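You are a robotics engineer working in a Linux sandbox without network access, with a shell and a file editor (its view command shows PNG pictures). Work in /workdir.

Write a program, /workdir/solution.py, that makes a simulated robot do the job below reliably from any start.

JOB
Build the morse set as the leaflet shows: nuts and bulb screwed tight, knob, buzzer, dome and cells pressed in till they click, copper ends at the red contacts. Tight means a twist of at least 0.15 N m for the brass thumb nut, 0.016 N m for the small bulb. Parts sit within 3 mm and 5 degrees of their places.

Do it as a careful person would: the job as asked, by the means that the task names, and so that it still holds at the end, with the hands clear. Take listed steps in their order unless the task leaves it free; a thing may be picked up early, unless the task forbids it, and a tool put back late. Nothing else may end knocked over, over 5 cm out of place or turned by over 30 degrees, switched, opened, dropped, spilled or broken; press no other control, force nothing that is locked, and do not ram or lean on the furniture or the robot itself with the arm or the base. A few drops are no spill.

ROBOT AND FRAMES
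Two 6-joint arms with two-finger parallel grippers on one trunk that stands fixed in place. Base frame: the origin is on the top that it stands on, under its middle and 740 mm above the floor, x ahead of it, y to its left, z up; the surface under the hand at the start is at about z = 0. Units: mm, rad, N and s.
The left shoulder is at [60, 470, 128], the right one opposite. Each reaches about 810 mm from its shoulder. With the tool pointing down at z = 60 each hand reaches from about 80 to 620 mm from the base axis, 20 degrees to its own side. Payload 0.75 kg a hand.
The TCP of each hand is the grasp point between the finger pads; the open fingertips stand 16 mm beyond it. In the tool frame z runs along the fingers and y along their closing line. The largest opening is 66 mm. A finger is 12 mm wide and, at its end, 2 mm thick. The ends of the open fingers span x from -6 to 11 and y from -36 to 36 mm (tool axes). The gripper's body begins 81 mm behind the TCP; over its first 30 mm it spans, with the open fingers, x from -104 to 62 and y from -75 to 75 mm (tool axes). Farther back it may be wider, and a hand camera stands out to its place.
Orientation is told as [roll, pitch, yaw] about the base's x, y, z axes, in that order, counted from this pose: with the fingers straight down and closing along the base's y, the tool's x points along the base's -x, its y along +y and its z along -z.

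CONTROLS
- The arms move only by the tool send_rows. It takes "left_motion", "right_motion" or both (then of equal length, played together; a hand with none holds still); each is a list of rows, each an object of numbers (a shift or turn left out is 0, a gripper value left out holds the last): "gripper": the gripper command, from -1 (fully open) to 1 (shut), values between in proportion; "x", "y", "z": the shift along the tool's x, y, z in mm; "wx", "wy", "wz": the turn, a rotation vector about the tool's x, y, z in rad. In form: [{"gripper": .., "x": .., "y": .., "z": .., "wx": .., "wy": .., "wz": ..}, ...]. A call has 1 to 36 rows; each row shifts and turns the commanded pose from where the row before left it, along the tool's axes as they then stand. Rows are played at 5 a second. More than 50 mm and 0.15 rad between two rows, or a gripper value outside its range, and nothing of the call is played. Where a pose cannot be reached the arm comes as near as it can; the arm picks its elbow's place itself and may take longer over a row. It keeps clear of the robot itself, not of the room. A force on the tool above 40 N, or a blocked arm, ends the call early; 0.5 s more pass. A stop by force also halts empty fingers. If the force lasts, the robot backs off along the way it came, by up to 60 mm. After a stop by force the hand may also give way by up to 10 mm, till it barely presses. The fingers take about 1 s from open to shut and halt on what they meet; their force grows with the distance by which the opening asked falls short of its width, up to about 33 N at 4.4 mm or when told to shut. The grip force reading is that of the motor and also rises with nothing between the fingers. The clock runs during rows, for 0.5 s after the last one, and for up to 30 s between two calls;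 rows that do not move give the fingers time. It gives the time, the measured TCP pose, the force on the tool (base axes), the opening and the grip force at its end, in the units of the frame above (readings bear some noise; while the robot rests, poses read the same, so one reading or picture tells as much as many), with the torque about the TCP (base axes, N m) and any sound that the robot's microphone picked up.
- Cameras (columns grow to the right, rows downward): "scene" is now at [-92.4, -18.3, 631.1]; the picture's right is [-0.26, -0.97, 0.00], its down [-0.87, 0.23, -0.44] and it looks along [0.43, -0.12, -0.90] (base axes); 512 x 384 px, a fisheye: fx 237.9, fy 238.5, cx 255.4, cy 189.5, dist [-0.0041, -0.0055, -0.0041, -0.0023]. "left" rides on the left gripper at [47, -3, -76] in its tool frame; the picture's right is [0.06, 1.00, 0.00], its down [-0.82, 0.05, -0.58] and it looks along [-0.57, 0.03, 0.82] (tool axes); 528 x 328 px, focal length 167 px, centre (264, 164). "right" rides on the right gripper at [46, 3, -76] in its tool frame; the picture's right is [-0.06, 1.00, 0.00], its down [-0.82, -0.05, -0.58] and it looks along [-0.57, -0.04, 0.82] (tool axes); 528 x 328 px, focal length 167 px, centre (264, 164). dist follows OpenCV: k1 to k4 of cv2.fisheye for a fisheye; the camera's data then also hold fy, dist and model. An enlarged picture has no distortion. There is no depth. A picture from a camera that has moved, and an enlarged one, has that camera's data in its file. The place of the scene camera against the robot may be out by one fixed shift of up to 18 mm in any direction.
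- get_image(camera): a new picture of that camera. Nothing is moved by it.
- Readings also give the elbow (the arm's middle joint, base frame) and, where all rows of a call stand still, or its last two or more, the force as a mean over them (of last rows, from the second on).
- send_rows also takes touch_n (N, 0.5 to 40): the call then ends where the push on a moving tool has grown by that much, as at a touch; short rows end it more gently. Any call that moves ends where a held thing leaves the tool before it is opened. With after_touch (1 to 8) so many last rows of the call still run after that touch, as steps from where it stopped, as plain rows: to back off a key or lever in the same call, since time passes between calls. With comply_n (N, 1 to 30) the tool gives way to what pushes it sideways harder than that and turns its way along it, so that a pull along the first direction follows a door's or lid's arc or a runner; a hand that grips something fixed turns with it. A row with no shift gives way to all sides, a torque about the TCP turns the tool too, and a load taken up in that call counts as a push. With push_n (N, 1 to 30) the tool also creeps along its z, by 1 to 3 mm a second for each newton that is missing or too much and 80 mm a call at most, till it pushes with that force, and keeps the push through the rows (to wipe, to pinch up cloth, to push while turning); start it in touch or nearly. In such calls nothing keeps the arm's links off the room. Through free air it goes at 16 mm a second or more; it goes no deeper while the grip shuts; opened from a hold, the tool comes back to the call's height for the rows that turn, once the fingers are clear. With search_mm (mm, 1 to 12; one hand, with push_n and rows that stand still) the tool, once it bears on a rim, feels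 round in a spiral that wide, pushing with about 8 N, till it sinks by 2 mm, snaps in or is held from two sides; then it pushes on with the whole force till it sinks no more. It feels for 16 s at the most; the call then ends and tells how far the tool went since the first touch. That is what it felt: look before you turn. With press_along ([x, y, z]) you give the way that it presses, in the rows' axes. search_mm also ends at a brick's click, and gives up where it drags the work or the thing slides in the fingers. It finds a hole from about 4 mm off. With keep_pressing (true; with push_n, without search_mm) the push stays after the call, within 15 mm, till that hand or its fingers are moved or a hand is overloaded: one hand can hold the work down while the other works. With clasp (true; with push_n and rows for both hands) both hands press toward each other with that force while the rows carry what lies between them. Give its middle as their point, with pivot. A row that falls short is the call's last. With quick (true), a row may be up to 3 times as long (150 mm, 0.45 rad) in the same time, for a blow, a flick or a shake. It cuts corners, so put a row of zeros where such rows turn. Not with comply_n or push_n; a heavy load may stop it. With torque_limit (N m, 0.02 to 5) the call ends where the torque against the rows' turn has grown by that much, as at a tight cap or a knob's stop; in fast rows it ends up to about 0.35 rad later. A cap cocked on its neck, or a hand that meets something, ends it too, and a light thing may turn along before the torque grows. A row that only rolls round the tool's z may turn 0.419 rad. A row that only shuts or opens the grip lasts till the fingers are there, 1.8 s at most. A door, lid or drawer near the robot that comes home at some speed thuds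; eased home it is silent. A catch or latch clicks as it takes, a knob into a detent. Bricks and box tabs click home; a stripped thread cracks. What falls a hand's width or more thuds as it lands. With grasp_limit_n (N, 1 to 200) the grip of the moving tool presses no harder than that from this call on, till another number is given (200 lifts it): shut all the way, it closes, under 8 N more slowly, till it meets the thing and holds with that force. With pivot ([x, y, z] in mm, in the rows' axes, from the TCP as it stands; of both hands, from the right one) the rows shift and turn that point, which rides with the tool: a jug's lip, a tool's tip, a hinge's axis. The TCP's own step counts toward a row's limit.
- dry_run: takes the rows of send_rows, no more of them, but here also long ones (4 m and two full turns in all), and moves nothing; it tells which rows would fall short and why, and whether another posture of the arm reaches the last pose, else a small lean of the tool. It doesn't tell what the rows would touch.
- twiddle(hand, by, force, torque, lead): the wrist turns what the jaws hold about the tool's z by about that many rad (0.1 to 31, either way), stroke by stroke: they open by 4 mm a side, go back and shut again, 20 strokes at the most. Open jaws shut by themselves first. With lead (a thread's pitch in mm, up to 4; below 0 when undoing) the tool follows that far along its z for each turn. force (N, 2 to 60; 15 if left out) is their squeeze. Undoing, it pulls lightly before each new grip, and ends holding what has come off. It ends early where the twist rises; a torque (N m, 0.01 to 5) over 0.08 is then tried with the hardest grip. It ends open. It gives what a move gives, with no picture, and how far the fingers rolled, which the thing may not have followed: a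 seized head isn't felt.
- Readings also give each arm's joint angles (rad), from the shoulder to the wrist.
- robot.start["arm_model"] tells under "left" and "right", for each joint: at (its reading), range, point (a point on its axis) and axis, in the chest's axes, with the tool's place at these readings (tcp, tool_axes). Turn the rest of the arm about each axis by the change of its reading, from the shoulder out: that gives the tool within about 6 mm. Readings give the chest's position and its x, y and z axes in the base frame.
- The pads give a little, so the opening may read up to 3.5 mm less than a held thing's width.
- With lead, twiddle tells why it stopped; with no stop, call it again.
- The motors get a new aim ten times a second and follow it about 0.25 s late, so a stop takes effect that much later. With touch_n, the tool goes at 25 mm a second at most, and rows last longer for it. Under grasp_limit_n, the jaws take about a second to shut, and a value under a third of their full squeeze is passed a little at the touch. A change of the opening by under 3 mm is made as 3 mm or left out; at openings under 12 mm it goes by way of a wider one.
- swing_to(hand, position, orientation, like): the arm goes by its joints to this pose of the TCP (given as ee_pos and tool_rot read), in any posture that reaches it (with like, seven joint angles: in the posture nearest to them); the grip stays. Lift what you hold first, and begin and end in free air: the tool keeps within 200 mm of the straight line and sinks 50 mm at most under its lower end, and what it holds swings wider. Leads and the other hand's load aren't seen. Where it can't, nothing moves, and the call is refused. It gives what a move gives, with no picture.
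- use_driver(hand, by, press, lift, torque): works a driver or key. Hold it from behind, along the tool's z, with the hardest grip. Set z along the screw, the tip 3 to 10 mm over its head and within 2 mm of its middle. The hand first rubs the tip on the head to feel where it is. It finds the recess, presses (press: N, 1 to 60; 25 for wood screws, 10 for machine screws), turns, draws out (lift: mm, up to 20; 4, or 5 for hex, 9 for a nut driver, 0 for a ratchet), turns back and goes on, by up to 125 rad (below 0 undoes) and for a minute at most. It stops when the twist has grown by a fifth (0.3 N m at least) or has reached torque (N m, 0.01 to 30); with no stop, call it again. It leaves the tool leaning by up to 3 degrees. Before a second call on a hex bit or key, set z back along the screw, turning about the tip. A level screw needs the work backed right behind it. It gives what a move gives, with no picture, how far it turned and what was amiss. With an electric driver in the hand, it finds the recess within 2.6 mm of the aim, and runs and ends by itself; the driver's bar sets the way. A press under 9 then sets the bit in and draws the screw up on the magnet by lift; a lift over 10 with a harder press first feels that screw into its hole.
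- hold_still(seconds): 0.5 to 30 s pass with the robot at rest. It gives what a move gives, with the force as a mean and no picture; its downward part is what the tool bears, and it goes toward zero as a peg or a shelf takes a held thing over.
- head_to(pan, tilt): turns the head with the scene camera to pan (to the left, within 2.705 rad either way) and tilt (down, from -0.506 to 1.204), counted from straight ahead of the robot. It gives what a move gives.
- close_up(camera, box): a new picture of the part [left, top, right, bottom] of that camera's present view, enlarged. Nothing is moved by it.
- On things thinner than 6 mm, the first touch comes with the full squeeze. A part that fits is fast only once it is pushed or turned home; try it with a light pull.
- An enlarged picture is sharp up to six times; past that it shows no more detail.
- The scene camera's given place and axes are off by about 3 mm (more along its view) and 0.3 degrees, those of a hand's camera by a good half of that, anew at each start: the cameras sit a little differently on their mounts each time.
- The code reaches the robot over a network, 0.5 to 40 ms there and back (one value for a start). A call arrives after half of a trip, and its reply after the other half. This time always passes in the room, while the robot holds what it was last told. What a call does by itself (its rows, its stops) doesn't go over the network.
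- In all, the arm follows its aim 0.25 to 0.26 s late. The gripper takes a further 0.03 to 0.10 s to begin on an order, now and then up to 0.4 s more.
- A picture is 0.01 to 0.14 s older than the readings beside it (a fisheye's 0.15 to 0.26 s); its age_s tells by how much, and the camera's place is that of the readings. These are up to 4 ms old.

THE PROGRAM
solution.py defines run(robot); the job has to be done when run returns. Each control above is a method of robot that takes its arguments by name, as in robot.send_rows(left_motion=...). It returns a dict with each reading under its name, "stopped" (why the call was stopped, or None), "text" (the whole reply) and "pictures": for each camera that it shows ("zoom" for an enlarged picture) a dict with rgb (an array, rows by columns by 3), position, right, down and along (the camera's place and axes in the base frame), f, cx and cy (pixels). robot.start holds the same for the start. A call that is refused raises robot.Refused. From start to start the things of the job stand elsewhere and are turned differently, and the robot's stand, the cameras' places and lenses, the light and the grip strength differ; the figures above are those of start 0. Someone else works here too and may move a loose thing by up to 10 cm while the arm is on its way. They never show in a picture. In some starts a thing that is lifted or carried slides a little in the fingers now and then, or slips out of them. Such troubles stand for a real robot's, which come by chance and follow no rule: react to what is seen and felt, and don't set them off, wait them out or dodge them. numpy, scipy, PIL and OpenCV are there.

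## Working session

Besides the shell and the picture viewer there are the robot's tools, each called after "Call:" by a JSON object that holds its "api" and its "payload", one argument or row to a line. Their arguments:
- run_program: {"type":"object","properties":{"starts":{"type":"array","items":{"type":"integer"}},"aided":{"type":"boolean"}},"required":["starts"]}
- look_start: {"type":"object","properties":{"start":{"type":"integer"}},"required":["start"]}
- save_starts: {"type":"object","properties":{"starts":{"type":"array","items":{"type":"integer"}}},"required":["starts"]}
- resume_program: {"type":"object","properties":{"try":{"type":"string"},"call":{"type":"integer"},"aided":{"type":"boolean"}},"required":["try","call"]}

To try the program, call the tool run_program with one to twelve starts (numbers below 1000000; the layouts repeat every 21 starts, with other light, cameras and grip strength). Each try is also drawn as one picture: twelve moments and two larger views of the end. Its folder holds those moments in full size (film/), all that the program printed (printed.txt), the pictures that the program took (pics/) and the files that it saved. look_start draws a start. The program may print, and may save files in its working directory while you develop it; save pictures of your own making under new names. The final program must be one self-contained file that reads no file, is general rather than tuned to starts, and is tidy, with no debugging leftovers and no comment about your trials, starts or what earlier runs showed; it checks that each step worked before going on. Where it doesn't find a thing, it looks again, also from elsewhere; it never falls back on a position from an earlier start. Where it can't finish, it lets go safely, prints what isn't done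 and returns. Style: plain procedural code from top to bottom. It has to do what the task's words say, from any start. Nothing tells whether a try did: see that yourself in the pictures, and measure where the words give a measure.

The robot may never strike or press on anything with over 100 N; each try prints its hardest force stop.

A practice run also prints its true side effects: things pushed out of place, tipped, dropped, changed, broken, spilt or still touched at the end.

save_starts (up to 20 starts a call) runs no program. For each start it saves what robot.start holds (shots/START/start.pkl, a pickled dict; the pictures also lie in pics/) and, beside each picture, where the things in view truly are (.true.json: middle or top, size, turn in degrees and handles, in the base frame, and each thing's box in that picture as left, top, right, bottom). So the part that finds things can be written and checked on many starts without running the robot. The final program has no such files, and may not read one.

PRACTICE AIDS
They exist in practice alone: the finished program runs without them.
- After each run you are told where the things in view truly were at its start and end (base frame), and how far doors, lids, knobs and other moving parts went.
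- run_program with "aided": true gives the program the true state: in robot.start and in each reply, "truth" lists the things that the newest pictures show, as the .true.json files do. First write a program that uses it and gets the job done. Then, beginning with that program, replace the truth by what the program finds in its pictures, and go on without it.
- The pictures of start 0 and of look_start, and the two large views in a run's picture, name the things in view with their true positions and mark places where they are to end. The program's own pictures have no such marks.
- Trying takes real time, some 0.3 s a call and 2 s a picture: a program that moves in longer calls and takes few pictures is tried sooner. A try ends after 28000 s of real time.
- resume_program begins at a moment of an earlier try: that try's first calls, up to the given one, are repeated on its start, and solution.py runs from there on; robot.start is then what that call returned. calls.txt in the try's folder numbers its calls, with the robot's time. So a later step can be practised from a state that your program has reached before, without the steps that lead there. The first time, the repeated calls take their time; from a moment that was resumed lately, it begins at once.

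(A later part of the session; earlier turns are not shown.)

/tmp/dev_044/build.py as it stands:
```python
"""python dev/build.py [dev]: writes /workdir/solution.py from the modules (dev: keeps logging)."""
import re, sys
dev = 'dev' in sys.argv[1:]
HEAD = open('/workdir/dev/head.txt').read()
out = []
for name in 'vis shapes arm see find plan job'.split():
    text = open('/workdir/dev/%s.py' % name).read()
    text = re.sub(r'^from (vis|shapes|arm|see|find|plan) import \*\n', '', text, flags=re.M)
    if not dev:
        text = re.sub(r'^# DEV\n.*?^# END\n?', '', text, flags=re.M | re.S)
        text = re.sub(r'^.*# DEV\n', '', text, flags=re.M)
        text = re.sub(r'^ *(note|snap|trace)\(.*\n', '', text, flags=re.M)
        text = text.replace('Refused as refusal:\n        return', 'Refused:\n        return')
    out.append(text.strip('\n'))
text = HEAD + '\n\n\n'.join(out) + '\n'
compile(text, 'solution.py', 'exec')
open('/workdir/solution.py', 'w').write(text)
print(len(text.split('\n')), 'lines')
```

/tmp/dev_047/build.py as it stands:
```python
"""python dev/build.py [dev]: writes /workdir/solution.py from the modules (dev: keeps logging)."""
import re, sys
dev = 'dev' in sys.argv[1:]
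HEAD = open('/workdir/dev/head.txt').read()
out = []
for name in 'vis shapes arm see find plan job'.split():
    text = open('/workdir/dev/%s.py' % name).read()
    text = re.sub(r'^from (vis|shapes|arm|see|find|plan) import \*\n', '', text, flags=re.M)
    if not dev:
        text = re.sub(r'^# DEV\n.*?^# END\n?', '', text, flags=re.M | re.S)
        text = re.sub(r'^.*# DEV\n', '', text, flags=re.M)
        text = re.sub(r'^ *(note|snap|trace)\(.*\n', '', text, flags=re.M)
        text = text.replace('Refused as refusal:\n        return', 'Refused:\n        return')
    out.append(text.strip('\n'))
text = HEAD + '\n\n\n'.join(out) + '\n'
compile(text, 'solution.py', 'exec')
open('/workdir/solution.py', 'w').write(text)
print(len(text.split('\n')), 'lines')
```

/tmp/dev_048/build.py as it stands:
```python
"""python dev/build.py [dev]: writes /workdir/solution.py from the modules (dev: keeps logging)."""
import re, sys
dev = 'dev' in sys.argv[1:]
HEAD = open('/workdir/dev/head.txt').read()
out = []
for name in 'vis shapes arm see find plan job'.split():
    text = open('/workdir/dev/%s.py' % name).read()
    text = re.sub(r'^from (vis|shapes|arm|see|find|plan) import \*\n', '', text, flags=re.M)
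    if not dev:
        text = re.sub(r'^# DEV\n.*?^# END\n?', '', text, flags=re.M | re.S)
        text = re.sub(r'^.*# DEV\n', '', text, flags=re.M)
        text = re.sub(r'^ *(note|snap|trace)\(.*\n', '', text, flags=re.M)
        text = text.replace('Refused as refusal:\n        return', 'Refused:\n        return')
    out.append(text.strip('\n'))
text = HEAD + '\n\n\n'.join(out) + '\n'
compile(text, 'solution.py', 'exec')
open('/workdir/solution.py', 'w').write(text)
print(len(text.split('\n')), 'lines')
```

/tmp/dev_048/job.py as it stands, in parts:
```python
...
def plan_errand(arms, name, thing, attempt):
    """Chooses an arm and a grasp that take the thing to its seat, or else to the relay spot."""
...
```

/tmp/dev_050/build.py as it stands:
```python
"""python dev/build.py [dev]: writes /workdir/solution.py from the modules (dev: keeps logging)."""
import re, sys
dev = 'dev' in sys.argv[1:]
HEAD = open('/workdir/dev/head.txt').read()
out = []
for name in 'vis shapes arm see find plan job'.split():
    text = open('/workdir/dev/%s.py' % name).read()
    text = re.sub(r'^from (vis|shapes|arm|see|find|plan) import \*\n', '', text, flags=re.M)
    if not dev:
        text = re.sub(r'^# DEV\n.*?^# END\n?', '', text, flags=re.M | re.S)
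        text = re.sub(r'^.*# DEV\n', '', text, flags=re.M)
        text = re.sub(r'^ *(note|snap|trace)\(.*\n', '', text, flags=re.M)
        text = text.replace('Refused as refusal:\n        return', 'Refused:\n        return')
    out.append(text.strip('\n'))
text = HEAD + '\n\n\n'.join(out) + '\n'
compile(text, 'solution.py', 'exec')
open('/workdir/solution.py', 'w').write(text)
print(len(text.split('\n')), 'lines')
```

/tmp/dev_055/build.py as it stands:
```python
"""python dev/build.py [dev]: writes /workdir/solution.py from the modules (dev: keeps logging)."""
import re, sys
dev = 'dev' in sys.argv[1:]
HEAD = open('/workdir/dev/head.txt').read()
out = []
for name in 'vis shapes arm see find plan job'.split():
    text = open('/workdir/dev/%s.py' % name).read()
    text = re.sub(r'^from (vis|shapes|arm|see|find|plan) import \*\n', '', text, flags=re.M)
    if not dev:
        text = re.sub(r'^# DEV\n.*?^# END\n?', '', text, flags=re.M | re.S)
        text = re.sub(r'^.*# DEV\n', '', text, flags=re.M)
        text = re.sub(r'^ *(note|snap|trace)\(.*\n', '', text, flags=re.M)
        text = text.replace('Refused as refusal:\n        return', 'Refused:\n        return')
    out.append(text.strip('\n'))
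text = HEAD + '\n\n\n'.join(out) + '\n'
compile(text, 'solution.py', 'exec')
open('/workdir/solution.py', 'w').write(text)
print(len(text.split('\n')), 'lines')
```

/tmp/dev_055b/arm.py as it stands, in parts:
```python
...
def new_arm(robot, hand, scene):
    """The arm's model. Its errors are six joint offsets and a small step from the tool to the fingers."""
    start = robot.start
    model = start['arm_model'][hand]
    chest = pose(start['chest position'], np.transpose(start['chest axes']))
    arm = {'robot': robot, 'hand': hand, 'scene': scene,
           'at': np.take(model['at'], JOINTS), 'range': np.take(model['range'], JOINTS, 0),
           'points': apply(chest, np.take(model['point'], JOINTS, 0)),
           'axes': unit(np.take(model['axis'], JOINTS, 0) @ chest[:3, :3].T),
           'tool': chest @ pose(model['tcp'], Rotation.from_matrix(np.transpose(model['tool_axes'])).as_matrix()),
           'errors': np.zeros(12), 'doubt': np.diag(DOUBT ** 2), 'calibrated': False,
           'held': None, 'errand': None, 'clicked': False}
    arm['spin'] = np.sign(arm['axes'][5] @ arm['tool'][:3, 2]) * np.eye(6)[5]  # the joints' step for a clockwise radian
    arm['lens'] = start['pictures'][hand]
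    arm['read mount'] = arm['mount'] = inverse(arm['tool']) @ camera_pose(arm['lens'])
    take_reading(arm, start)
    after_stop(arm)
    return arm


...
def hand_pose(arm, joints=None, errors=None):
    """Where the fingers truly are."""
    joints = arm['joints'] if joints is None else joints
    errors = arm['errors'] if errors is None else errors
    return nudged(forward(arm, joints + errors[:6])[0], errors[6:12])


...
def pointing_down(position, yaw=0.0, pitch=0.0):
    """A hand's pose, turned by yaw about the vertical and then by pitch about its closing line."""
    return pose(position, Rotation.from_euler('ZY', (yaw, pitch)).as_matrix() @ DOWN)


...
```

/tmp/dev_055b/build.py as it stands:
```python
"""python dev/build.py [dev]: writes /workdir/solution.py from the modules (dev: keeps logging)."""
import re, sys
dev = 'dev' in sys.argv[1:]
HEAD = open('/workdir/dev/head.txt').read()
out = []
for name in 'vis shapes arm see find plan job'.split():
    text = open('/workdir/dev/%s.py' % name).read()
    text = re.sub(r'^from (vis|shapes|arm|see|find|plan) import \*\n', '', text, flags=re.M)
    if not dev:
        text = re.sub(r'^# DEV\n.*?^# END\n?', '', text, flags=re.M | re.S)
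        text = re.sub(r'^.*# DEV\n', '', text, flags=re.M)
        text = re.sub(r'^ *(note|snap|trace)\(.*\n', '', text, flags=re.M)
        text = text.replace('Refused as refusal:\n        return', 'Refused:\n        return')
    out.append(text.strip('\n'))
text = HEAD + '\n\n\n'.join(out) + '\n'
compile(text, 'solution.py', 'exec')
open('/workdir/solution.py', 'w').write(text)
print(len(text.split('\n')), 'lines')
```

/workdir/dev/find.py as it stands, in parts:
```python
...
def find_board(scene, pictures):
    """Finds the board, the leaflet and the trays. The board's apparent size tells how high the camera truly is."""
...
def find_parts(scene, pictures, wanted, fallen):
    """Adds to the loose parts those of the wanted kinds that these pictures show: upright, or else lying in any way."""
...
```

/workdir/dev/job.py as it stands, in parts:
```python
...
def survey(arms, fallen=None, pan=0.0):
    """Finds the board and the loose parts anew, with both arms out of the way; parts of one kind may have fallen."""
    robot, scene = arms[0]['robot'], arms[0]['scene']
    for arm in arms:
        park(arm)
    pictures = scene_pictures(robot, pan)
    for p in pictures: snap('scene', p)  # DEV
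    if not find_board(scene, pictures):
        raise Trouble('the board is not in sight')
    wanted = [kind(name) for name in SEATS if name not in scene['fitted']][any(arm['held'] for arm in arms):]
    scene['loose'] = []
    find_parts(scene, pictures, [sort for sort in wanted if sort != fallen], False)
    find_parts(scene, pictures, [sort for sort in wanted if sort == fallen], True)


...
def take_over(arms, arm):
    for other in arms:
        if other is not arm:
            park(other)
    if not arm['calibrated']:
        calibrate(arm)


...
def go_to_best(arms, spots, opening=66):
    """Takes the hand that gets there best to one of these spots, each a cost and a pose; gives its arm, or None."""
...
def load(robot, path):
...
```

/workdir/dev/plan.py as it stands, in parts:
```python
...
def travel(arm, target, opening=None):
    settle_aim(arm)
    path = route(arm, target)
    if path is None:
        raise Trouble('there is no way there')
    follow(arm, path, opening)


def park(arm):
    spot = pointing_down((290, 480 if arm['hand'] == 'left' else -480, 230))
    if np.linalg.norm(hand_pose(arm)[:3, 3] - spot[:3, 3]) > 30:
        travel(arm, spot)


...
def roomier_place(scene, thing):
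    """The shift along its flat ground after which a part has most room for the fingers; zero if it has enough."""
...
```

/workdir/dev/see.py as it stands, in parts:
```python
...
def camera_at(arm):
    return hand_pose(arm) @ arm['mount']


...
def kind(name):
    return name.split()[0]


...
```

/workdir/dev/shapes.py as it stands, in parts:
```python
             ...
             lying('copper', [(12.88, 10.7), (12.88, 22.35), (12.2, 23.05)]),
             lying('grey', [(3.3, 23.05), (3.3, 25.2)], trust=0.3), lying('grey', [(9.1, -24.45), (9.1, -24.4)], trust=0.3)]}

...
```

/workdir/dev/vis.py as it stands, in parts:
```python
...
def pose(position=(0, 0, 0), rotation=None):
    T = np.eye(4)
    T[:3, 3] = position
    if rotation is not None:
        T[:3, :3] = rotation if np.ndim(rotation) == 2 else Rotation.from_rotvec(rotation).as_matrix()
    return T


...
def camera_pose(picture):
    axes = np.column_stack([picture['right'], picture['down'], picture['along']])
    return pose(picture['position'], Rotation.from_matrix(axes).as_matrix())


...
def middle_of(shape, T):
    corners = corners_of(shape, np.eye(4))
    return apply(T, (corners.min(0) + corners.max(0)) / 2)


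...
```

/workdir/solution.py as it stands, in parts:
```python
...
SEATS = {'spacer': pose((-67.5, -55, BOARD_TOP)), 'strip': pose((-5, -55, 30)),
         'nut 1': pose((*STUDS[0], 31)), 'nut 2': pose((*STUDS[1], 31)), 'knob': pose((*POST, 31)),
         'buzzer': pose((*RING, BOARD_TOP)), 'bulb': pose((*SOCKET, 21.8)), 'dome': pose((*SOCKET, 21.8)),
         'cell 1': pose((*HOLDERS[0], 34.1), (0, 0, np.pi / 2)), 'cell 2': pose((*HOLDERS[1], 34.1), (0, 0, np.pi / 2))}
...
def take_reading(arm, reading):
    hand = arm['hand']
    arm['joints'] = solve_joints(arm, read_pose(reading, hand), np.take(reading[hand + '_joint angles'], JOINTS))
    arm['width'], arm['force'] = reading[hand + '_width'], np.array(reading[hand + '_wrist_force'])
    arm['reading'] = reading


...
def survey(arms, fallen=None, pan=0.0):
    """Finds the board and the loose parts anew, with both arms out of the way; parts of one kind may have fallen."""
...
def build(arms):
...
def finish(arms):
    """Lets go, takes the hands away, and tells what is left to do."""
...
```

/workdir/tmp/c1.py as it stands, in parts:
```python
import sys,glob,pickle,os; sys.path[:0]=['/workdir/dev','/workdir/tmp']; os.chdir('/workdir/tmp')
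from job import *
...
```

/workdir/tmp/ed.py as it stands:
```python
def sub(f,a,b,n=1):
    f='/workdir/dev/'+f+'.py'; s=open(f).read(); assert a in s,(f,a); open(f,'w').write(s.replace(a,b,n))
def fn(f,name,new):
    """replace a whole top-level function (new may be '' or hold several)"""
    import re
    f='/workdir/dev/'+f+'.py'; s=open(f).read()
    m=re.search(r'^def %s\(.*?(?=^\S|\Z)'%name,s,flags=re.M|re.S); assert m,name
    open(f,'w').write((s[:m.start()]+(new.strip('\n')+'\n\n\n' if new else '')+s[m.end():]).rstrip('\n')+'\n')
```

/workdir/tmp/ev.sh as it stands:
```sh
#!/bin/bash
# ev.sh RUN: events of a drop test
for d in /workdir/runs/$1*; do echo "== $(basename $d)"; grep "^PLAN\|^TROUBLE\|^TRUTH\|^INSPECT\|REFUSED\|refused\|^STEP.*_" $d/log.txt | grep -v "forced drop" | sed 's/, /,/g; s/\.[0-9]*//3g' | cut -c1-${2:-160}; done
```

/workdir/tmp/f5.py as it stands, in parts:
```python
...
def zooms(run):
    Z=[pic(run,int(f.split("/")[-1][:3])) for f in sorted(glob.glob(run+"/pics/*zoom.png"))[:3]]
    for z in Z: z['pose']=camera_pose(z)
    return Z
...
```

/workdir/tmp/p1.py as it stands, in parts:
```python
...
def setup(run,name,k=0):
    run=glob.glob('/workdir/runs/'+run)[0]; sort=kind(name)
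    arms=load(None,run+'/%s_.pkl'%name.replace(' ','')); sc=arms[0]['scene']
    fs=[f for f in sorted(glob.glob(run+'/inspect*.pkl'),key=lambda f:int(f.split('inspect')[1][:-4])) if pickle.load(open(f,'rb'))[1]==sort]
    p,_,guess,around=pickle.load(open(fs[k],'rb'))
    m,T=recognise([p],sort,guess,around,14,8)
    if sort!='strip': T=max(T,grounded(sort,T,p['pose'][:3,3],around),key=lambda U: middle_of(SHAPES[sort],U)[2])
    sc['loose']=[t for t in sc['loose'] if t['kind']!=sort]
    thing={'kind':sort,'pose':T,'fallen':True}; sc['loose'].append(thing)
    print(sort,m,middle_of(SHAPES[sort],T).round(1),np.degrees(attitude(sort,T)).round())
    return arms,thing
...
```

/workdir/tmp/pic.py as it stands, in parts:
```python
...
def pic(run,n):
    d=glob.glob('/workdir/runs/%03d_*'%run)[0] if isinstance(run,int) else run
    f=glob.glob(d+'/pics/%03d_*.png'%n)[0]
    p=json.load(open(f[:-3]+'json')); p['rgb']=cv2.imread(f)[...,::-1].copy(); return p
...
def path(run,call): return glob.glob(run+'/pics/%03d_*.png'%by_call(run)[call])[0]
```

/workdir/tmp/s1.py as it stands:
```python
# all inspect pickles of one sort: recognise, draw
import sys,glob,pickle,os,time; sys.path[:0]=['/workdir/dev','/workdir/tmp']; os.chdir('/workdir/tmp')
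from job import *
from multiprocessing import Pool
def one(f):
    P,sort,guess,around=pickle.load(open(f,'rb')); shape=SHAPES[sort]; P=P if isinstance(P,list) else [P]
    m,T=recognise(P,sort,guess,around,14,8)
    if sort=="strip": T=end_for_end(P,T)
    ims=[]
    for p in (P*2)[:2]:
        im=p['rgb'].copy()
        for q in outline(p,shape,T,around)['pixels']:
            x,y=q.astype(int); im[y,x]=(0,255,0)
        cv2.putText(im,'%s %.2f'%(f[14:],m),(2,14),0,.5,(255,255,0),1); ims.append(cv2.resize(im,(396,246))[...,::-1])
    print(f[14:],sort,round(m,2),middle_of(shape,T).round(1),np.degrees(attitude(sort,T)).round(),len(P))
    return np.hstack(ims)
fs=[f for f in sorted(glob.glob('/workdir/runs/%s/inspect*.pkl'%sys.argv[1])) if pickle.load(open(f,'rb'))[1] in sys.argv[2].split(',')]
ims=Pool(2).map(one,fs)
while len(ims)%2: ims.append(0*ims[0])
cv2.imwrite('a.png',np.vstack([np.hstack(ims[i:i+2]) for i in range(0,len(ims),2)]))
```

View /workdir/tmp/a.png

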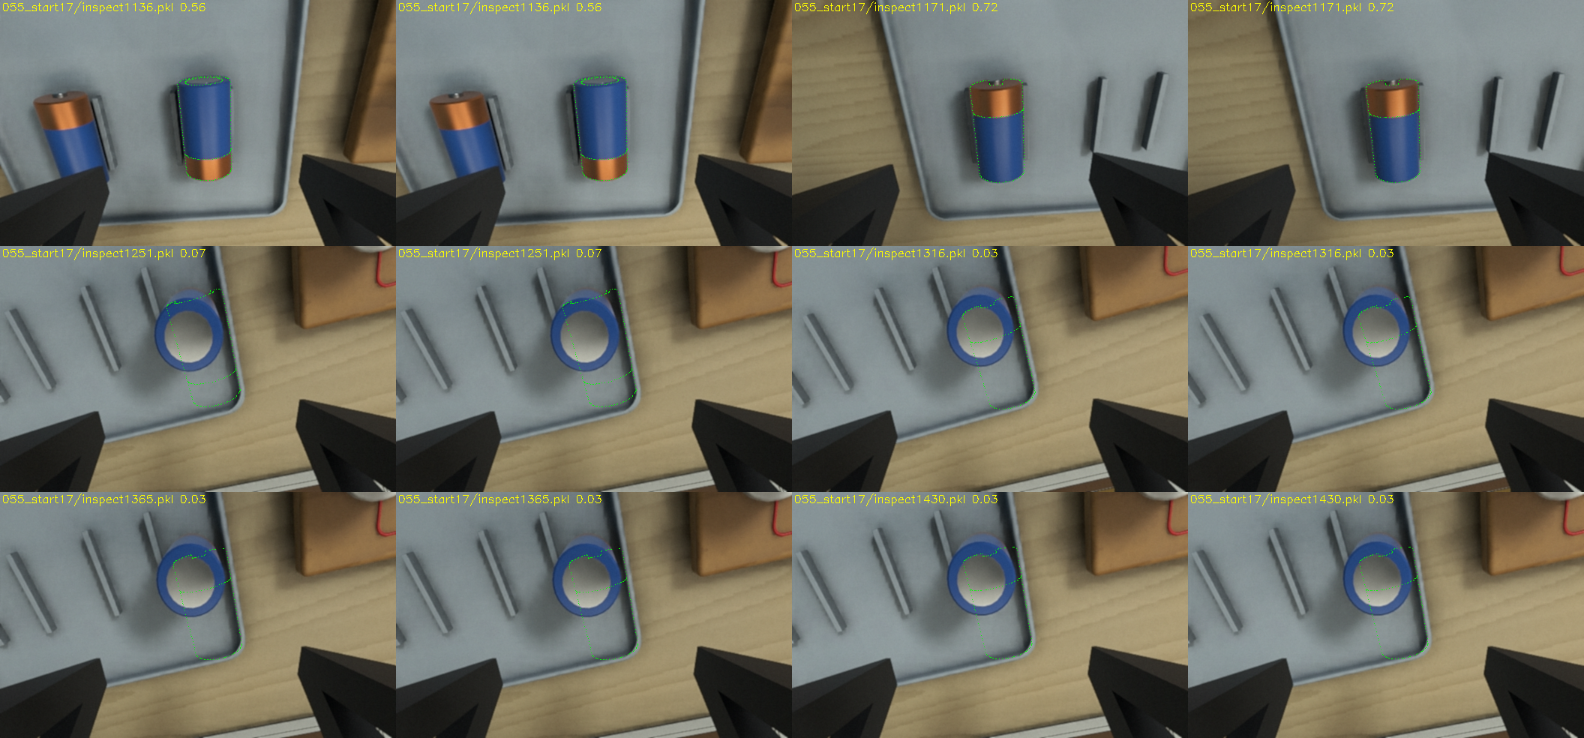

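```bash
cd /workdir; sed -i "s/(9.1, -24.4)\], trust=0.3)/(9.1, -24.4)], trust=0)/" dev/shapes.py; cat tmp/pic.py; cat > tmp/c2.py <<'E'
# offline survey + plan at the dump RUN/name_.pkl
import sys,glob,pickle,os,json,time; sys.path[:0]=['/workdir/dev','/workdir/tmp']; os.chdir('/workdir/tmp')
from job import *
import find, plan
from pic import pic
run='/workdir/runs/'+sys.argv[1]; name=sys.argv[2]; sort=kind(name)
arms=load(None,run+'/%s_.pkl'%name.replace(' ','')); sc=arms[0]['scene']
import arm as A
pr=lambda *a: print(*[np.round(x,1) if isinstance(x,np.ndarray) else x for x in a])
find.note=plan.note=pr; plan.workable=lambda *a: True
Z=[]
for f in sorted(glob.glob(run+'/pics/*zoom.png'),key=lambda f:int(f.split('/')[-1].split('_')[0])):
    d=json.load(open(f[:-3]+'json'))
    if d['position'][2]>500: Z.append(int(f.split('/')[-1].split('_')[0]))
Z=[pic(run,k) for k in Z[-3:]]
for z in Z: z['pose']=camera_pose(z)
find_board(sc,Z); sc['loose']=[]; t=time.time(); find_parts(sc,Z,[sort],True); print(time.time()-t)
thing=sc['loose'][0]
if sort=='spacer': t=time.time(); print(roomier_place(sc,thing),time.time()-t)
t=time.time(); plan_errand(arms,name,thing,1); print(time.time()-t)
E
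python tmp/c2.py 055_start17 'cell 2'; python tmp/c2.py 055_start8 spacer
```

```text
import json,glob,cv2,numpy as np
def pic(run,n):
    d=glob.glob('/workdir/runs/%03d_*'%run)[0] if isinstance(run,int) else run
    f=glob.glob(d+'/pics/%03d_*.png'%n)[0]
    p=json.load(open(f[:-3]+'json')); p['rgb']=cv2.imread(f)[...,::-1].copy(); return p
def by_call(run):
    """{call number: picture number} for the get_image / close_up calls of a run"""
    calls=[int(l.split()[0]) for l in open(run+'/calls.txt') if l.split() and l.split()[0].isdigit() and l.split()[3] in ('get_image','close_up')]
    nums=sorted(int(f.split('/')[-1].split('_')[0]) for f in glob.glob(run+'/pics/*.png')); nums=[n for n in nums if n]
    assert len(calls)==len(nums),(len(calls),len(nums))
    return dict(zip(calls,nums))
def path(run,call): return glob.glob(run+'/pics/%03d_*.png'%by_call(run)[call])[0]
scene board 0.7584555514566741 [161.8 -45.3  12.7] -91.48241328986656
light [1.  1.  1.1]
scene tray 0.8171058042718489 [158.7 220.8  -0.5] 0.014953631559067348
scene tray 0.8067495911209671 [ 170.2 -289.    -0.4] 0.18605482036302418
scene cell 0.5006755251776088 [ 226.1 -223.7   27.8] [152.7  89.9  -0. ]
6.593764066696167
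PLAN cell 2 right relay 0 False 6 yaw [92.8 -1.5] tilt [40. 50.] grip [-12.   0.   7.] 24
8.418596506118774
scene board 0.8607191638047015 [154.1 -35.8   6.3] -87.1374355290368
light [0.9 1.  1.1]
scene tray 0.6886823326349258 [163.6 230.9  -0.5] 0.21893733455571965
scene tray 0.7443575042567842 [ 172.7 -271.2   -0.4] 0.06375607251829415
scene spacer 0.7104720969066441 [193.6 131.8   6. ] [ 3.6 -0.   0. ]
6.661235809326172
[  0.75940034 -11.97594719   0.        ] 1.804924488067627
PLAN spacer left relay 0 False 2 yaw [  3.6 -57.1] tilt [0. 0.] grip [0. 0. 9.] 20.8
7.868858098983765
```

```bash
cd /workdir; cat tmp/res.sh; grep "^STEP" runs/055_start17/log.txt | tail -3;  grep "^STEP" runs/055_start8/log.txt; grep "^STEP" runs/055_start16/log.txt; grep -c . runs/055_start8/calls.txt; sed -n 52,66p runs/055_start8/calls.txt | cut -c1-100
```

```text
#!/bin/bash
# res.sh RUNDIR_PREFIX STEP: dev build that resumes from the dump before STEP
d=$(ls -d /workdir/runs/$1*|head -1)
python /workdir/dev/build.py dev >/dev/null
cat >> /workdir/solution.py <<EOT
def run(robot):
    build(load(robot,'$d/$2.pkl'))
EOT
grep "STEP" $d/log.txt | tr -d ' ' | grep "STEP$2"
STEP cell 1_ call 1124 time 1891.6 1897.0
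STEP cell 2 call 1166 time 1891.6 1969.5
STEP cell 2_ call 1201 time 2010.0 2017.5
STEP spacer call 2 time 0.7 1.5
STEP spacer_ call 65 time 84.3 78.4
STEP spacer call 2 time 0.8 1.5
STEP spacer_ call 50 time 75.8 69.3
STEP strip call 125 time 214.4 127.8
STEP strip_ call 153 time 250.1 244.2
194
52 74.8 s send_rows
53 76.2 s send_rows
54 76.9 s swing_to
55 77.7 s swing_to
56 78.4 s swing_to
57 79.1 s swing_to
58 79.2 s dry_run
59 84.3 s send_rows
60 85.3 s head_to
61 85.3 s get_image
62 85.4 s close_up
63 85.4 s close_up
64 85.4 s close_up
65 100.9 s get_image
66 101.5 s dry_run
```

```bash
cd /workdir; cat > tmp/res2.sh <<'E'
#!/bin/bash
# res2.sh RUN DUMP STOPSTEP: dev build that resumes from a dump and ends before STOPSTEP
d=$(ls -d /workdir/runs/$1*|head -1)
python /workdir/dev/build.py dev >/dev/null
cat >> /workdir/solution.py <<EOT
plain_dump = dump
def dump(arms, tag):
    if tag == '$3': raise StopIteration
    plain_dump(arms, tag)
def run(robot):
    arms = load(robot,'$d/$2.pkl')
    for a in arms: a['errand'] = a['held'] = None; take_reading(a, robot.get_state()) if 0 else None
    try:
        survey(arms, kind([n for n in SEATS if n not in arms[0]['scene']['fitted']][0])); build(arms)
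    except StopIteration: finish(arms)
EOT
E
chmod +x tmp/res2.sh; tmp/res2.sh 055_start8 spacer_ strip
```

```text
(no output)
```

Call:
{"api": "resume_program", "payload": {
  "try": "055_start8",
  "call": 65,
  "aided": true
}}

```text
start 8: the program crashed; ended at 129 s after 10 calls; force stops 0; side effects: none; picture: runs/056_start8/film.png
truly, at the start (base frame, mm): morse board middle [154.0, -42.0, 20.0], turned -87.0 degrees; spacer block middle [233.0, 190.0, 10.0], turned 0.0 degrees; brass strip middle [165.0, 265.0, 21.0], turned 0.0 degrees; brass thumb nut middle [153.0, 189.0, 11.0], turned 90.0 degrees; brass thumb nut middle [107.0, 189.0, 11.0], turned 90.0 degrees; round cell middle [222.0, -242.0, 17.0], turned -90.0 degrees; round cell middle [222.0, -312.0, 17.0], turned 90.0 degrees; key knob middle [62.0, 189.0, 15.0], turned 90.0 degrees; buzzer middle [147.0, -237.0, 14.0], turned 90.0 degrees; lamp dome middle [147.0, -317.0, 23.0], turned 90.0 degrees; morse set leaflet middle [437.0, -130.0, 133.0], turned -95.0 degrees; orange t-shirt middle [289.0, 547.0, 31.0], its own corners (two of the hem, then the upper outer ends) [[321.0, 558.0, 9.0], [295.0, 565.0, 1.0], [231.0, 633.0, 1.0], [316.0, 447.0, 2.0]], the middle of its top edge [245.0, 530.0, 2.0], 21% lying open; buzzer parts tray middle [172.0, -277.0, 7.0], turned -90.0 degrees; magnifying glass middle [630.0, 560.0, 9.0], turned -65.0 degrees; key parts tray middle [165.0, 225.0, 10.0], turned -90.0 degrees
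truly, at the end (base frame, mm): morse board middle [154.0, -42.0, 20.0], turned -87.0 degrees; spacer block middle [195.0, 126.0, 6.0], turned 4.0 degrees; brass strip middle [165.0, 265.0, 21.0], turned 0.0 degrees; brass thumb nut middle [153.0, 189.0, 11.0], turned 90.0 degrees; brass thumb nut middle [107.0, 189.0, 11.0], turned 90.0 degrees; round cell middle [222.0, -242.0, 17.0], turned -90.0 degrees; round cell middle [222.0, -312.0, 17.0], turned 90.0 degrees; key knob middle [62.0, 189.0, 15.0], turned 90.0 degrees; buzzer middle [147.0, -237.0, 14.0], turned 90.0 degrees; lamp dome middle [147.0, -317.0, 23.0], turned 90.0 degrees; key parts tray middle [165.0, 225.0, 10.0], turned -90.0 degrees; buzzer parts tray middle [172.0, -277.0, 7.0], turned -90.0 degrees; morse set leaflet middle [437.0, -130.0, 133.0], turned -95.0 degrees; tape measure middle [650.0, -530.0, 33.0], turned -70.0 degrees; offcut bin middle [620.0, -680.0, 63.0], turned -90.0 degrees; orange t-shirt middle [289.0, 547.0, 31.0], its own corners (two of the hem, then the upper outer ends) [[321.0, 558.0, 9.0], [295.0, 565.0, 1.0], [231.0, 633.0, 1.0], [316.0, 447.0, 2.0]], the middle of its top edge [245.0, 530.0, 2.0], 21% lying open
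Traceback (most recent call last):
  File "solution.py", line 1954, in run
    survey(arms, kind([n for n in SEATS if n not in arms[0]['scene']['fitted']][0])); build(arms)
                                                                                      ~~~~~^^^^^^
  File "solution.py", line 1908, in build
    fit_part(arms, name, attempt)
    ~~~~~~~~^^^^^^^^^^^^^^^^^^^^^
  File "solution.py", line 1859, in fit_part
    arm, goal = bring(arms, name, attempt)
                ~~~~~^^^^^^^^^^^^^^^^^^^^^
  File "solution.py", line 1845, in bring
    arm = next((arm for arm in arms if arm['errand']), None) or fetch(arms, name, attempt)
                                                                ~~~~~^^^^^^^^^^^^^^^^^^^^^
  File "solution.py", line 1575, in fetch
    thing = seek(arms, kind(name), attempt > 0)
  File "solution.py", line 1485, in seek
    if not thing['fallen'] or inspect(arms, thing):
                              ~~~~~~~^^^^^^^^^^^^^
  File "solution.py", line 1454, in inspect
    if go_to_best([arm], [(cost, T) for cost, T in views if np.linalg.norm((T @ arm['mount'] - camera_at(arm))[:3, 3]) > 62]):
       ~~~~~~~~~~^^^^^^^^^^^^^^^^^^^^^^^^^^^^^^^^^^^^^^^^^^^^^^^^^^^^^^^^^^^^^^^^^^^^^^^^^^^^^^^^^^^^^^^^^^^^^^^^^^^^^^^^^^^^
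  File "solution.py", line 1435, in go_to_best
    if cost < np.inf and workable(arms, arm, T, 2):
                         ~~~~~~~~^^^^^^^^^^^^^^^^^
  File "solution.py", line 1275, in workable
    park(*(other for other in arms if other is not arm))
    ~~~~^^^^^^^^^^^^^^^^^^^^^^^^^^^^^^^^^^^^^^^^^^^^^^^^
TypeError: park() missing 1 required positional argument: 'arm'
```

```bash
cd /workdir/tmp; cat > e53.py <<'E'
from ed import *
fn('plan','park','''def park(arms, apart_from=None):
    for arm in arms:
        spot = pointing_down((290, 480 if arm['hand'] == 'left' else -480, 230))
        if arm is not apart_from and np.linalg.norm(hand_pose(arm)[:3, 3] - spot[:3, 3]) > 30:
            travel(arm, spot)
''')
sub('plan',"    park(*(other for other in arms if other is not arm))\n","    park(arms, arm)\n")
sub('job',"    for arm in arms:\n        park(arm)\n    pictures","    park(arms)\n    pictures")
sub('job',"    for other in arms:\n        if other is not arm:\n            park(other)\n","    park(arms, arm)\n")
sub('job',"        for arm in arms:\n            park(arm)\n","        park(arms)\n")
E
python e53.py; cd ..; grep -n "park(" dev/*.py | grep -v "^dev/t\|exp\|x0"; tmp/res2.sh 055_start8 spacer_ strip
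```

```text
dev/job.py:9:    park(arms)
dev/job.py:38:    park(arms, arm)
dev/job.py:540:        park(arms)
dev/plan.py:76:def park(arms, apart_from=None):
dev/plan.py:99:    park(arms, arm)
```

Call:
{"api": "resume_program", "payload": {
  "try": "055_start8",
  "call": 65
}}

```text
start 8: the program ran to its end; ended at 344 s after 132 calls; force stops 0; side effects: none; picture: runs/057_start8/film.png
truly, at the start (base frame, mm): morse board middle [154.0, -42.0, 20.0], turned -87.0 degrees; spacer block middle [233.0, 190.0, 10.0], turned 0.0 degrees; brass strip middle [165.0, 265.0, 21.0], turned 0.0 degrees; brass thumb nut middle [153.0, 189.0, 11.0], turned 90.0 degrees; brass thumb nut middle [107.0, 189.0, 11.0], turned 90.0 degrees; round cell middle [222.0, -242.0, 17.0], turned -90.0 degrees; round cell middle [222.0, -312.0, 17.0], turned 90.0 degrees; key knob middle [62.0, 189.0, 15.0], turned 90.0 degrees; buzzer middle [147.0, -237.0, 14.0], turned 90.0 degrees; lamp dome middle [147.0, -317.0, 23.0], turned 90.0 degrees; morse set leaflet middle [437.0, -130.0, 133.0], turned -95.0 degrees; orange t-shirt middle [289.0, 547.0, 31.0], its own corners (two of the hem, then the upper outer ends) [[321.0, 558.0, 9.0], [295.0, 565.0, 1.0], [231.0, 633.0, 1.0], [316.0, 447.0, 2.0]], the middle of its top edge [245.0, 530.0, 2.0], 21% lying open; buzzer parts tray middle [172.0, -277.0, 7.0], turned -90.0 degrees; magnifying glass middle [630.0, 560.0, 9.0], turned -65.0 degrees; key parts tray middle [165.0, 225.0, 10.0], turned -90.0 degrees
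truly, at the end (base frame, mm): morse board middle [154.0, -42.0, 20.0], turned -87.0 degrees; spacer block middle [96.0, 24.0, 24.0], turned 93.0 degrees; brass strip middle [165.0, 265.0, 21.0], turned 0.0 degrees; brass thumb nut middle [153.0, 189.0, 11.0], turned 90.0 degrees; brass thumb nut middle [107.0, 189.0, 11.0], turned 90.0 degrees; round cell middle [222.0, -242.0, 17.0], turned -90.0 degrees; round cell middle [222.0, -312.0, 17.0], turned 90.0 degrees; key knob middle [62.0, 189.0, 15.0], turned 90.0 degrees; buzzer middle [147.0, -237.0, 14.0], turned 90.0 degrees; lamp dome middle [147.0, -317.0, 23.0], turned 90.0 degrees; orange t-shirt middle [289.0, 547.0, 31.0], its own corners (two of the hem, then the upper outer ends) [[321.0, 558.0, 9.0], [295.0, 565.0, 1.0], [231.0, 633.0, 1.0], [316.0, 447.0, 2.0]], the middle of its top edge [245.0, 530.0, 2.0], 21% lying open; buzzer parts tray middle [172.0, -277.0, 7.0], turned -90.0 degrees; key parts tray middle [165.0, 225.0, 10.0], turned -90.0 degrees; morse set leaflet middle [437.0, -130.0, 133.0], turned -95.0 degrees; magnifying glass middle [630.0, 560.0, 9.0], turned -65.0 degrees; tape measure middle [650.0, -530.0, 33.0], turned -70.0 degrees
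Not done: strip, nut 1, nut 2, knob, buzzer, bulb, dome, cell 1, cell 2
```

```bash
cd /workdir; tmp/ev.sh 057; grep -A4 "^DRAW" runs/057_start8/log.txt | cut -c1-150; OMP_NUM_THREADS=1 python tmp/s1.py '057*' spacer
```

```text
== 057_start8
INSPECT spacer 0.608 [191.54,134,5] [4,0,0] 2
INSPECT spacer 0.769 [193.8,122,5] [4,0,0] 2
PLAN spacer left relay 0 False 6 yaw [4.8,-57.13] tilt [0,0] grip [0,0,9] 20
INSPECT spacer 0.787 [143.04,-49,23] [-56,0,-0] 2
PLAN spacer right direct True 6 yaw [-56.82,92.87] tilt [0,0] grip [0,0,6] 20
DRAW [0.98, -11.96, 0.0]
   #85 l send_rows 36  t 155.6 [197.17, 122.13, 52.41] w 0.0 F [-0.2, -1.8, -7.7]
   #86 l send_rows 1  t 156.3 [197.09, 122.25, 52.53] w 0.0 F [-0.2, 0.9, -2.7]
   #88 l swing_to 0  t 157.9 [197.19, 122.26, 52.63] w 0.0 F [-0.6, 2.6, -2.0]
   #90 l send_rows 28  t 164.2 [193.52, 121.19, 105.33] w 66.0 F [2.7, -5.3, 0.5]
057_start8/inspect126.pkl spacer 0.79 [143.2 -49.7  23.4] [-57.  -0.   0.] 2
057_start8/inspect80.pkl spacer 0.61 [191.6 134.5   5.5] [ 5. -0. -0.] 2
057_start8/inspect96.pkl spacer 0.77 [193.8 122.1   5.4] [ 5. -0. -0.] 2
```

View /workdir/tmp/a.png

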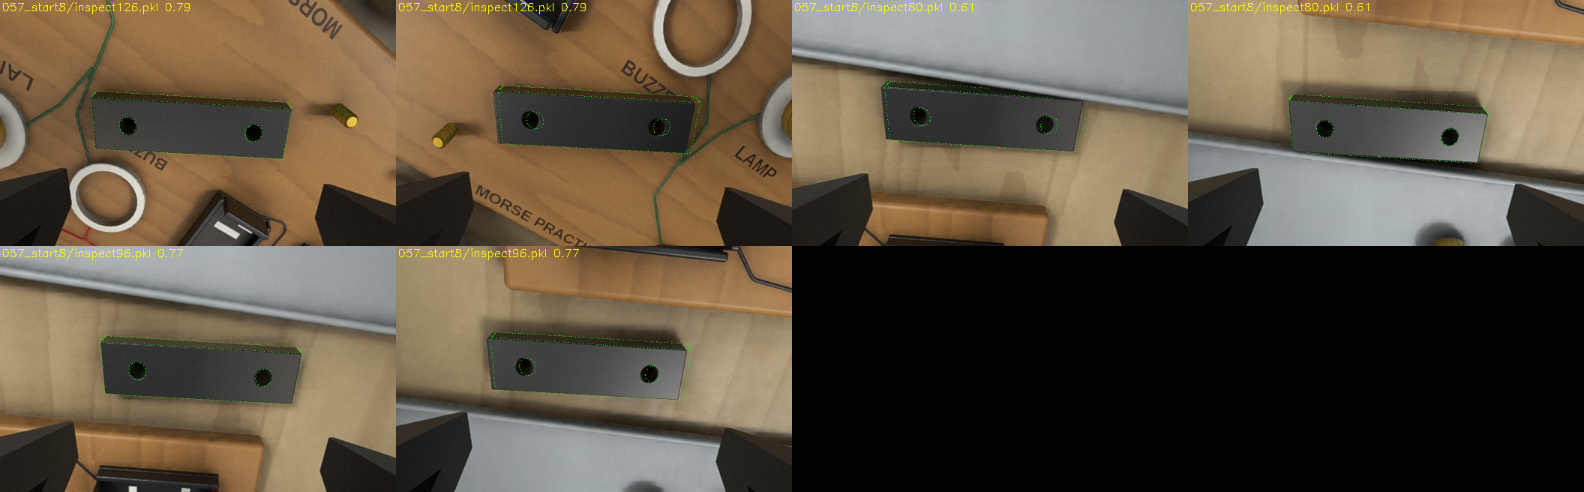

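```bash
cd /workdir/tmp; cat > e54.py <<'E'
from ed import *
sub('job','''    if go_to_best([arm], [(cost, T) for cost, T in views if np.linalg.norm((T @ arm['mount'] - camera_at(arm))[:3, 3]) > 62]):
''','''    middle, hand = middle_of(shape, guess), hand_pose(arm)
    if go_to_best([arm], [(-lean, pose(middle, lean * hand[:3, 1]) @ pose(-middle) @ hand) for lean in (0.5, -0.4)]):
''')
E
python e54.py; cd ..; tmp/res2.sh 055_start16 strip_ "nut 1"
```

```text
(no output)
```

Call:
{"api": "resume_program", "payload": {
  "try": "055_start16",
  "call": 153
}}

```text
start 16: the program ran to its end; ended at 580 s after 142 calls; force stops 0; side effects: none; picture: runs/058_start16/film.png
truly, at the start (base frame, mm): morse board middle [178.0, -37.0, 20.0], turned -95.0 degrees; spacer block middle [235.0, 195.0, 10.0], turned 2.0 degrees; brass strip middle [164.0, 267.0, 21.0], turned 2.0 degrees; brass thumb nut middle [155.0, 191.0, 11.0], turned 92.0 degrees; brass thumb nut middle [110.0, 189.0, 11.0], turned 92.0 degrees; round cell middle [225.0, -250.0, 17.0], turned -90.0 degrees; round cell middle [225.0, -320.0, 17.0], turned 90.0 degrees; key knob middle [65.0, 187.0, 15.0], turned 92.0 degrees; buzzer middle [150.0, -245.0, 14.0], turned 90.0 degrees; lamp dome middle [150.0, -325.0, 23.0], turned 90.0 degrees; morse set leaflet middle [409.0, -127.0, 133.0], turned -88.0 degrees; key parts tray middle [166.0, 227.0, 10.0], turned -88.0 degrees; buzzer parts tray middle [175.0, -285.0, 7.0], turned -90.0 degrees; tape measure middle [650.0, -530.0, 33.0], turned -70.0 degrees; offcut bin middle [620.0, -680.0, 63.0], turned -90.0 degrees
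truly, at the end (base frame, mm): morse board middle [178.0, -37.0, 20.0], turned -95.0 degrees; spacer block middle [129.0, 35.0, 24.0], turned 86.0 degrees; brass strip middle [125.0, -26.0, 30.0], turned -95.0 degrees; brass thumb nut middle [155.0, 190.0, 11.0], turned 92.0 degrees; brass thumb nut middle [110.0, 189.0, 11.0], turned 92.0 degrees; round cell middle [225.0, -250.0, 17.0], turned -90.0 degrees; round cell middle [225.0, -320.0, 17.0], turned 90.0 degrees; key knob middle [65.0, 187.0, 15.0], turned 92.0 degrees; buzzer middle [150.0, -245.0, 14.0], turned 90.0 degrees; small bulb middle [105.0, -285.0, 19.0], turned 90.0 degrees; lamp dome middle [150.0, -325.0, 23.0], turned 90.0 degrees; orange t-shirt middle [289.0, 547.0, 31.0], its own corners (two of the hem, then the upper outer ends) [[321.0, 558.0, 9.0], [295.0, 565.0, 1.0], [231.0, 633.0, 1.0], [316.0, 447.0, 2.0]], the middle of its top edge [245.0, 530.0, 2.0], 21% lying open; buzzer parts tray middle [175.0, -285.0, 7.0], turned -90.0 degrees; key parts tray middle [166.0, 227.0, 10.0], turned -88.0 degrees; morse set leaflet middle [409.0, -127.0, 133.0], turned -88.0 degrees; tape measure middle [650.0, -530.0, 33.0], turned -70.0 degrees
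strip: the strip is not in the fingers
strip: the strip does not sit right
Not done: nut 1, nut 2, knob, buzzer, bulb, dome, cell 1, cell 2
```

```bash
cd /workdir; tmp/ev.sh 058; grep -n "^strip\|fitted\|held\|off seat\|TROUBLE\|PLAN\|error \[" runs/058_start16/log.txt | cut -c1-150; OMP_NUM_THREADS=1 python tmp/s1.py '058*' strip
```

```text
== 058_start16
INSPECT strip 0.583 [149.37,94,28] [-56,-7,-5] 2
PLAN strip left relay 0 False 6 yaw [-56.1,2.31] tilt [8,0] grip [-30,0,-4] 18
TROUBLE strip the strip is not in the fingers call 179
INSPECT strip 0.597 [146.13,95,25] [-54,-6,21] 2
PLAN strip left relay 0 False 6 yaw [-54.83,2.32] tilt [21,0] grip [-30,0,-1] 18
INSPECT strip 0.722 [168.85,264,20] [2,0,0] 2
PLAN strip left direct True 18 yaw [2.5,-94.76] tilt [0,0] grip [-6,0,-4] 18
TROUBLE strip the strip does not sit right call 261
25:PLAN strip left relay 0 False 6 yaw [-56.1, 2.31] tilt [8.89, 0.0] grip [-30.0, 0.0, -4.0] 18.9
28:strip 0.584 [1.52, -3.35, -0.66, -0.14, -0.25, 0.16] sd [0.19, 0.13, 0.62, 2.0, 0.45, 0.12]
31:strip 0.815 [2.42, 0.6, -5.09, -0.47, -3.24, -0.57] sd [0.3, 0.1, 0.63, 1.95, 0.39, 0.09]
34:  error [-0.38, 0.02, 0.48]
35:  error [-0.38, 0.02, 0.48]
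38:TROUBLE strip the strip is not in the fingers call 179
69:PLAN strip left relay 0 False 6 yaw [-54.83, 2.32] tilt [21.85, 0.0] grip [-30.0, 0.0, -1.5] 18.9
72:strip 0.813 [0.51, -1.22, -0.12, 0.42, -2.39, 0.43] sd [0.23, 0.16, 0.66, 1.83, 0.5, 0.14]
75:strip 0.878 [1.33, 0.22, 3.57, 0.65, 2.5, -0.59] sd [0.09, 0.1, 0.34, 1.78, 0.28, 0.09]
78:  error [0.09, -0.4, 0.49]
79:  error [0.09, -0.4, 0.49]
86:  error [-0.12, 0.11, -0.18]
88:  error [0.23, 0.27, 1.07]
99:PLAN strip left direct True 18 yaw [2.5, -94.76] tilt [0.0, 0.0] grip [-6.0, 0.0, -4.0] 18.9
102:strip 0.888 [1.59, -0.54, 0.04, -0.0, 0.07, 0.05] sd [0.24, 0.09, 0.41, 0.3, 0.23, 0.13]
105:strip 0.919 [0.06, 0.23, 0.43, 0.0, 0.01, 0.01] sd [0.15, 0.06, 0.35, 0.3, 0.21, 0.09]
108:  error [0.24, -0.57, -0.0]
109:  error [0.24, -0.57, -0.0]
118:strip 0.903 [-0.22, -0.09, 0.23, -0.0, -0.06, -0.32] sd [0.09, 0.04, 0.2, 0.3, 0.17, 0.06]
120:strip 0.888 [-0.51, -0.12, 0.72, 0.02, 0.11, -0.27] sd [0.11, 0.04, 0.27, 0.39, 0.19, 0.06]
122:  held [-2.07, -0.09, 8.77] [-0.09, 0.1, 0.37]
123:  off seat [4.62, 0.61, 20.37, 0.36, 0.17, -0.06]
128:strip 0.933 [-0.51, 0.01, 0.05, -0.02, -0.09, 0.05] sd [0.09, 0.04, 0.21, 0.3, 0.2, 0.06]
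130:  held [-1.56, -0.07, 8.72] [-0.08, 0.0, 0.32]
131:  off seat [-0.77, -0.62, 11.68, -0.05, 0.05, 0.05]
133:  error [-0.04, -0.33, 1.9]
135:  error [-0.33, 0.19, 1.77]
139:strip 0.895 [-0.04, 0.05, -0.17, -0.04, -0.29, 0.2] sd [0.09, 0.05, 0.24, 0.3, 0.33, 0.07]
141:strip 0.854 [-0.53, 0.2, 2.35, -0.02, 2.37, 0.1] sd [0.1, 0.05, 0.44, 0.39, 0.58, 0.07]
143:  held [-1.52, -0.02, 8.88] [-0.04, -0.29, 0.12]
144:  off seat [-0.98, 0.21, 1.54, 0.06, -0.38, 0.14]
151:strip 0.851 [-0.99, 0.41, 4.65, 0.28, -0.22, -0.16] sd [0.16, 0.06, 0.42, 1.37, 0.26, 0.07]
153:  fitted [-0.99, 0.41, 4.65, 0.28, -0.22, -0.16]
154:TROUBLE strip the strip does not sit right call 261
183:strip 0.819 [-1.08, 0.22, 4.68, 0.19, -0.06, 0.06] sd [0.1, 0.06, 0.57, 1.44, 0.37, 0.08]
185:  fitted [-1.08, 0.22, 4.68, 0.19, -0.06, 0.06]
187:  error [-0.01, -0.66, 0.51]
188:  error [-0.01, -0.66, 0.51]
197:strip 0.972 [-0.57, 0.75, 0.41, -0.27, -2.21, -0.01] sd [0.12, 0.06, 0.64, 1.43, 0.4, 0.09]
199:  fitted [-0.57, 0.75, 0.41, -0.27, -2.21, -0.01]
058_start16/inspect168.pkl strip 0.58 [149.4  95.   28.4] [-56.  -7.  -5.] 2
058_start16/inspect202.pkl strip 0.6 [146.1  95.7  25.4] [-55.  -6.  21.] 2
058_start16/inspect232.pkl strip 0.72 [168.9 264.7  20.9] [3. 0. 0.] 2
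```

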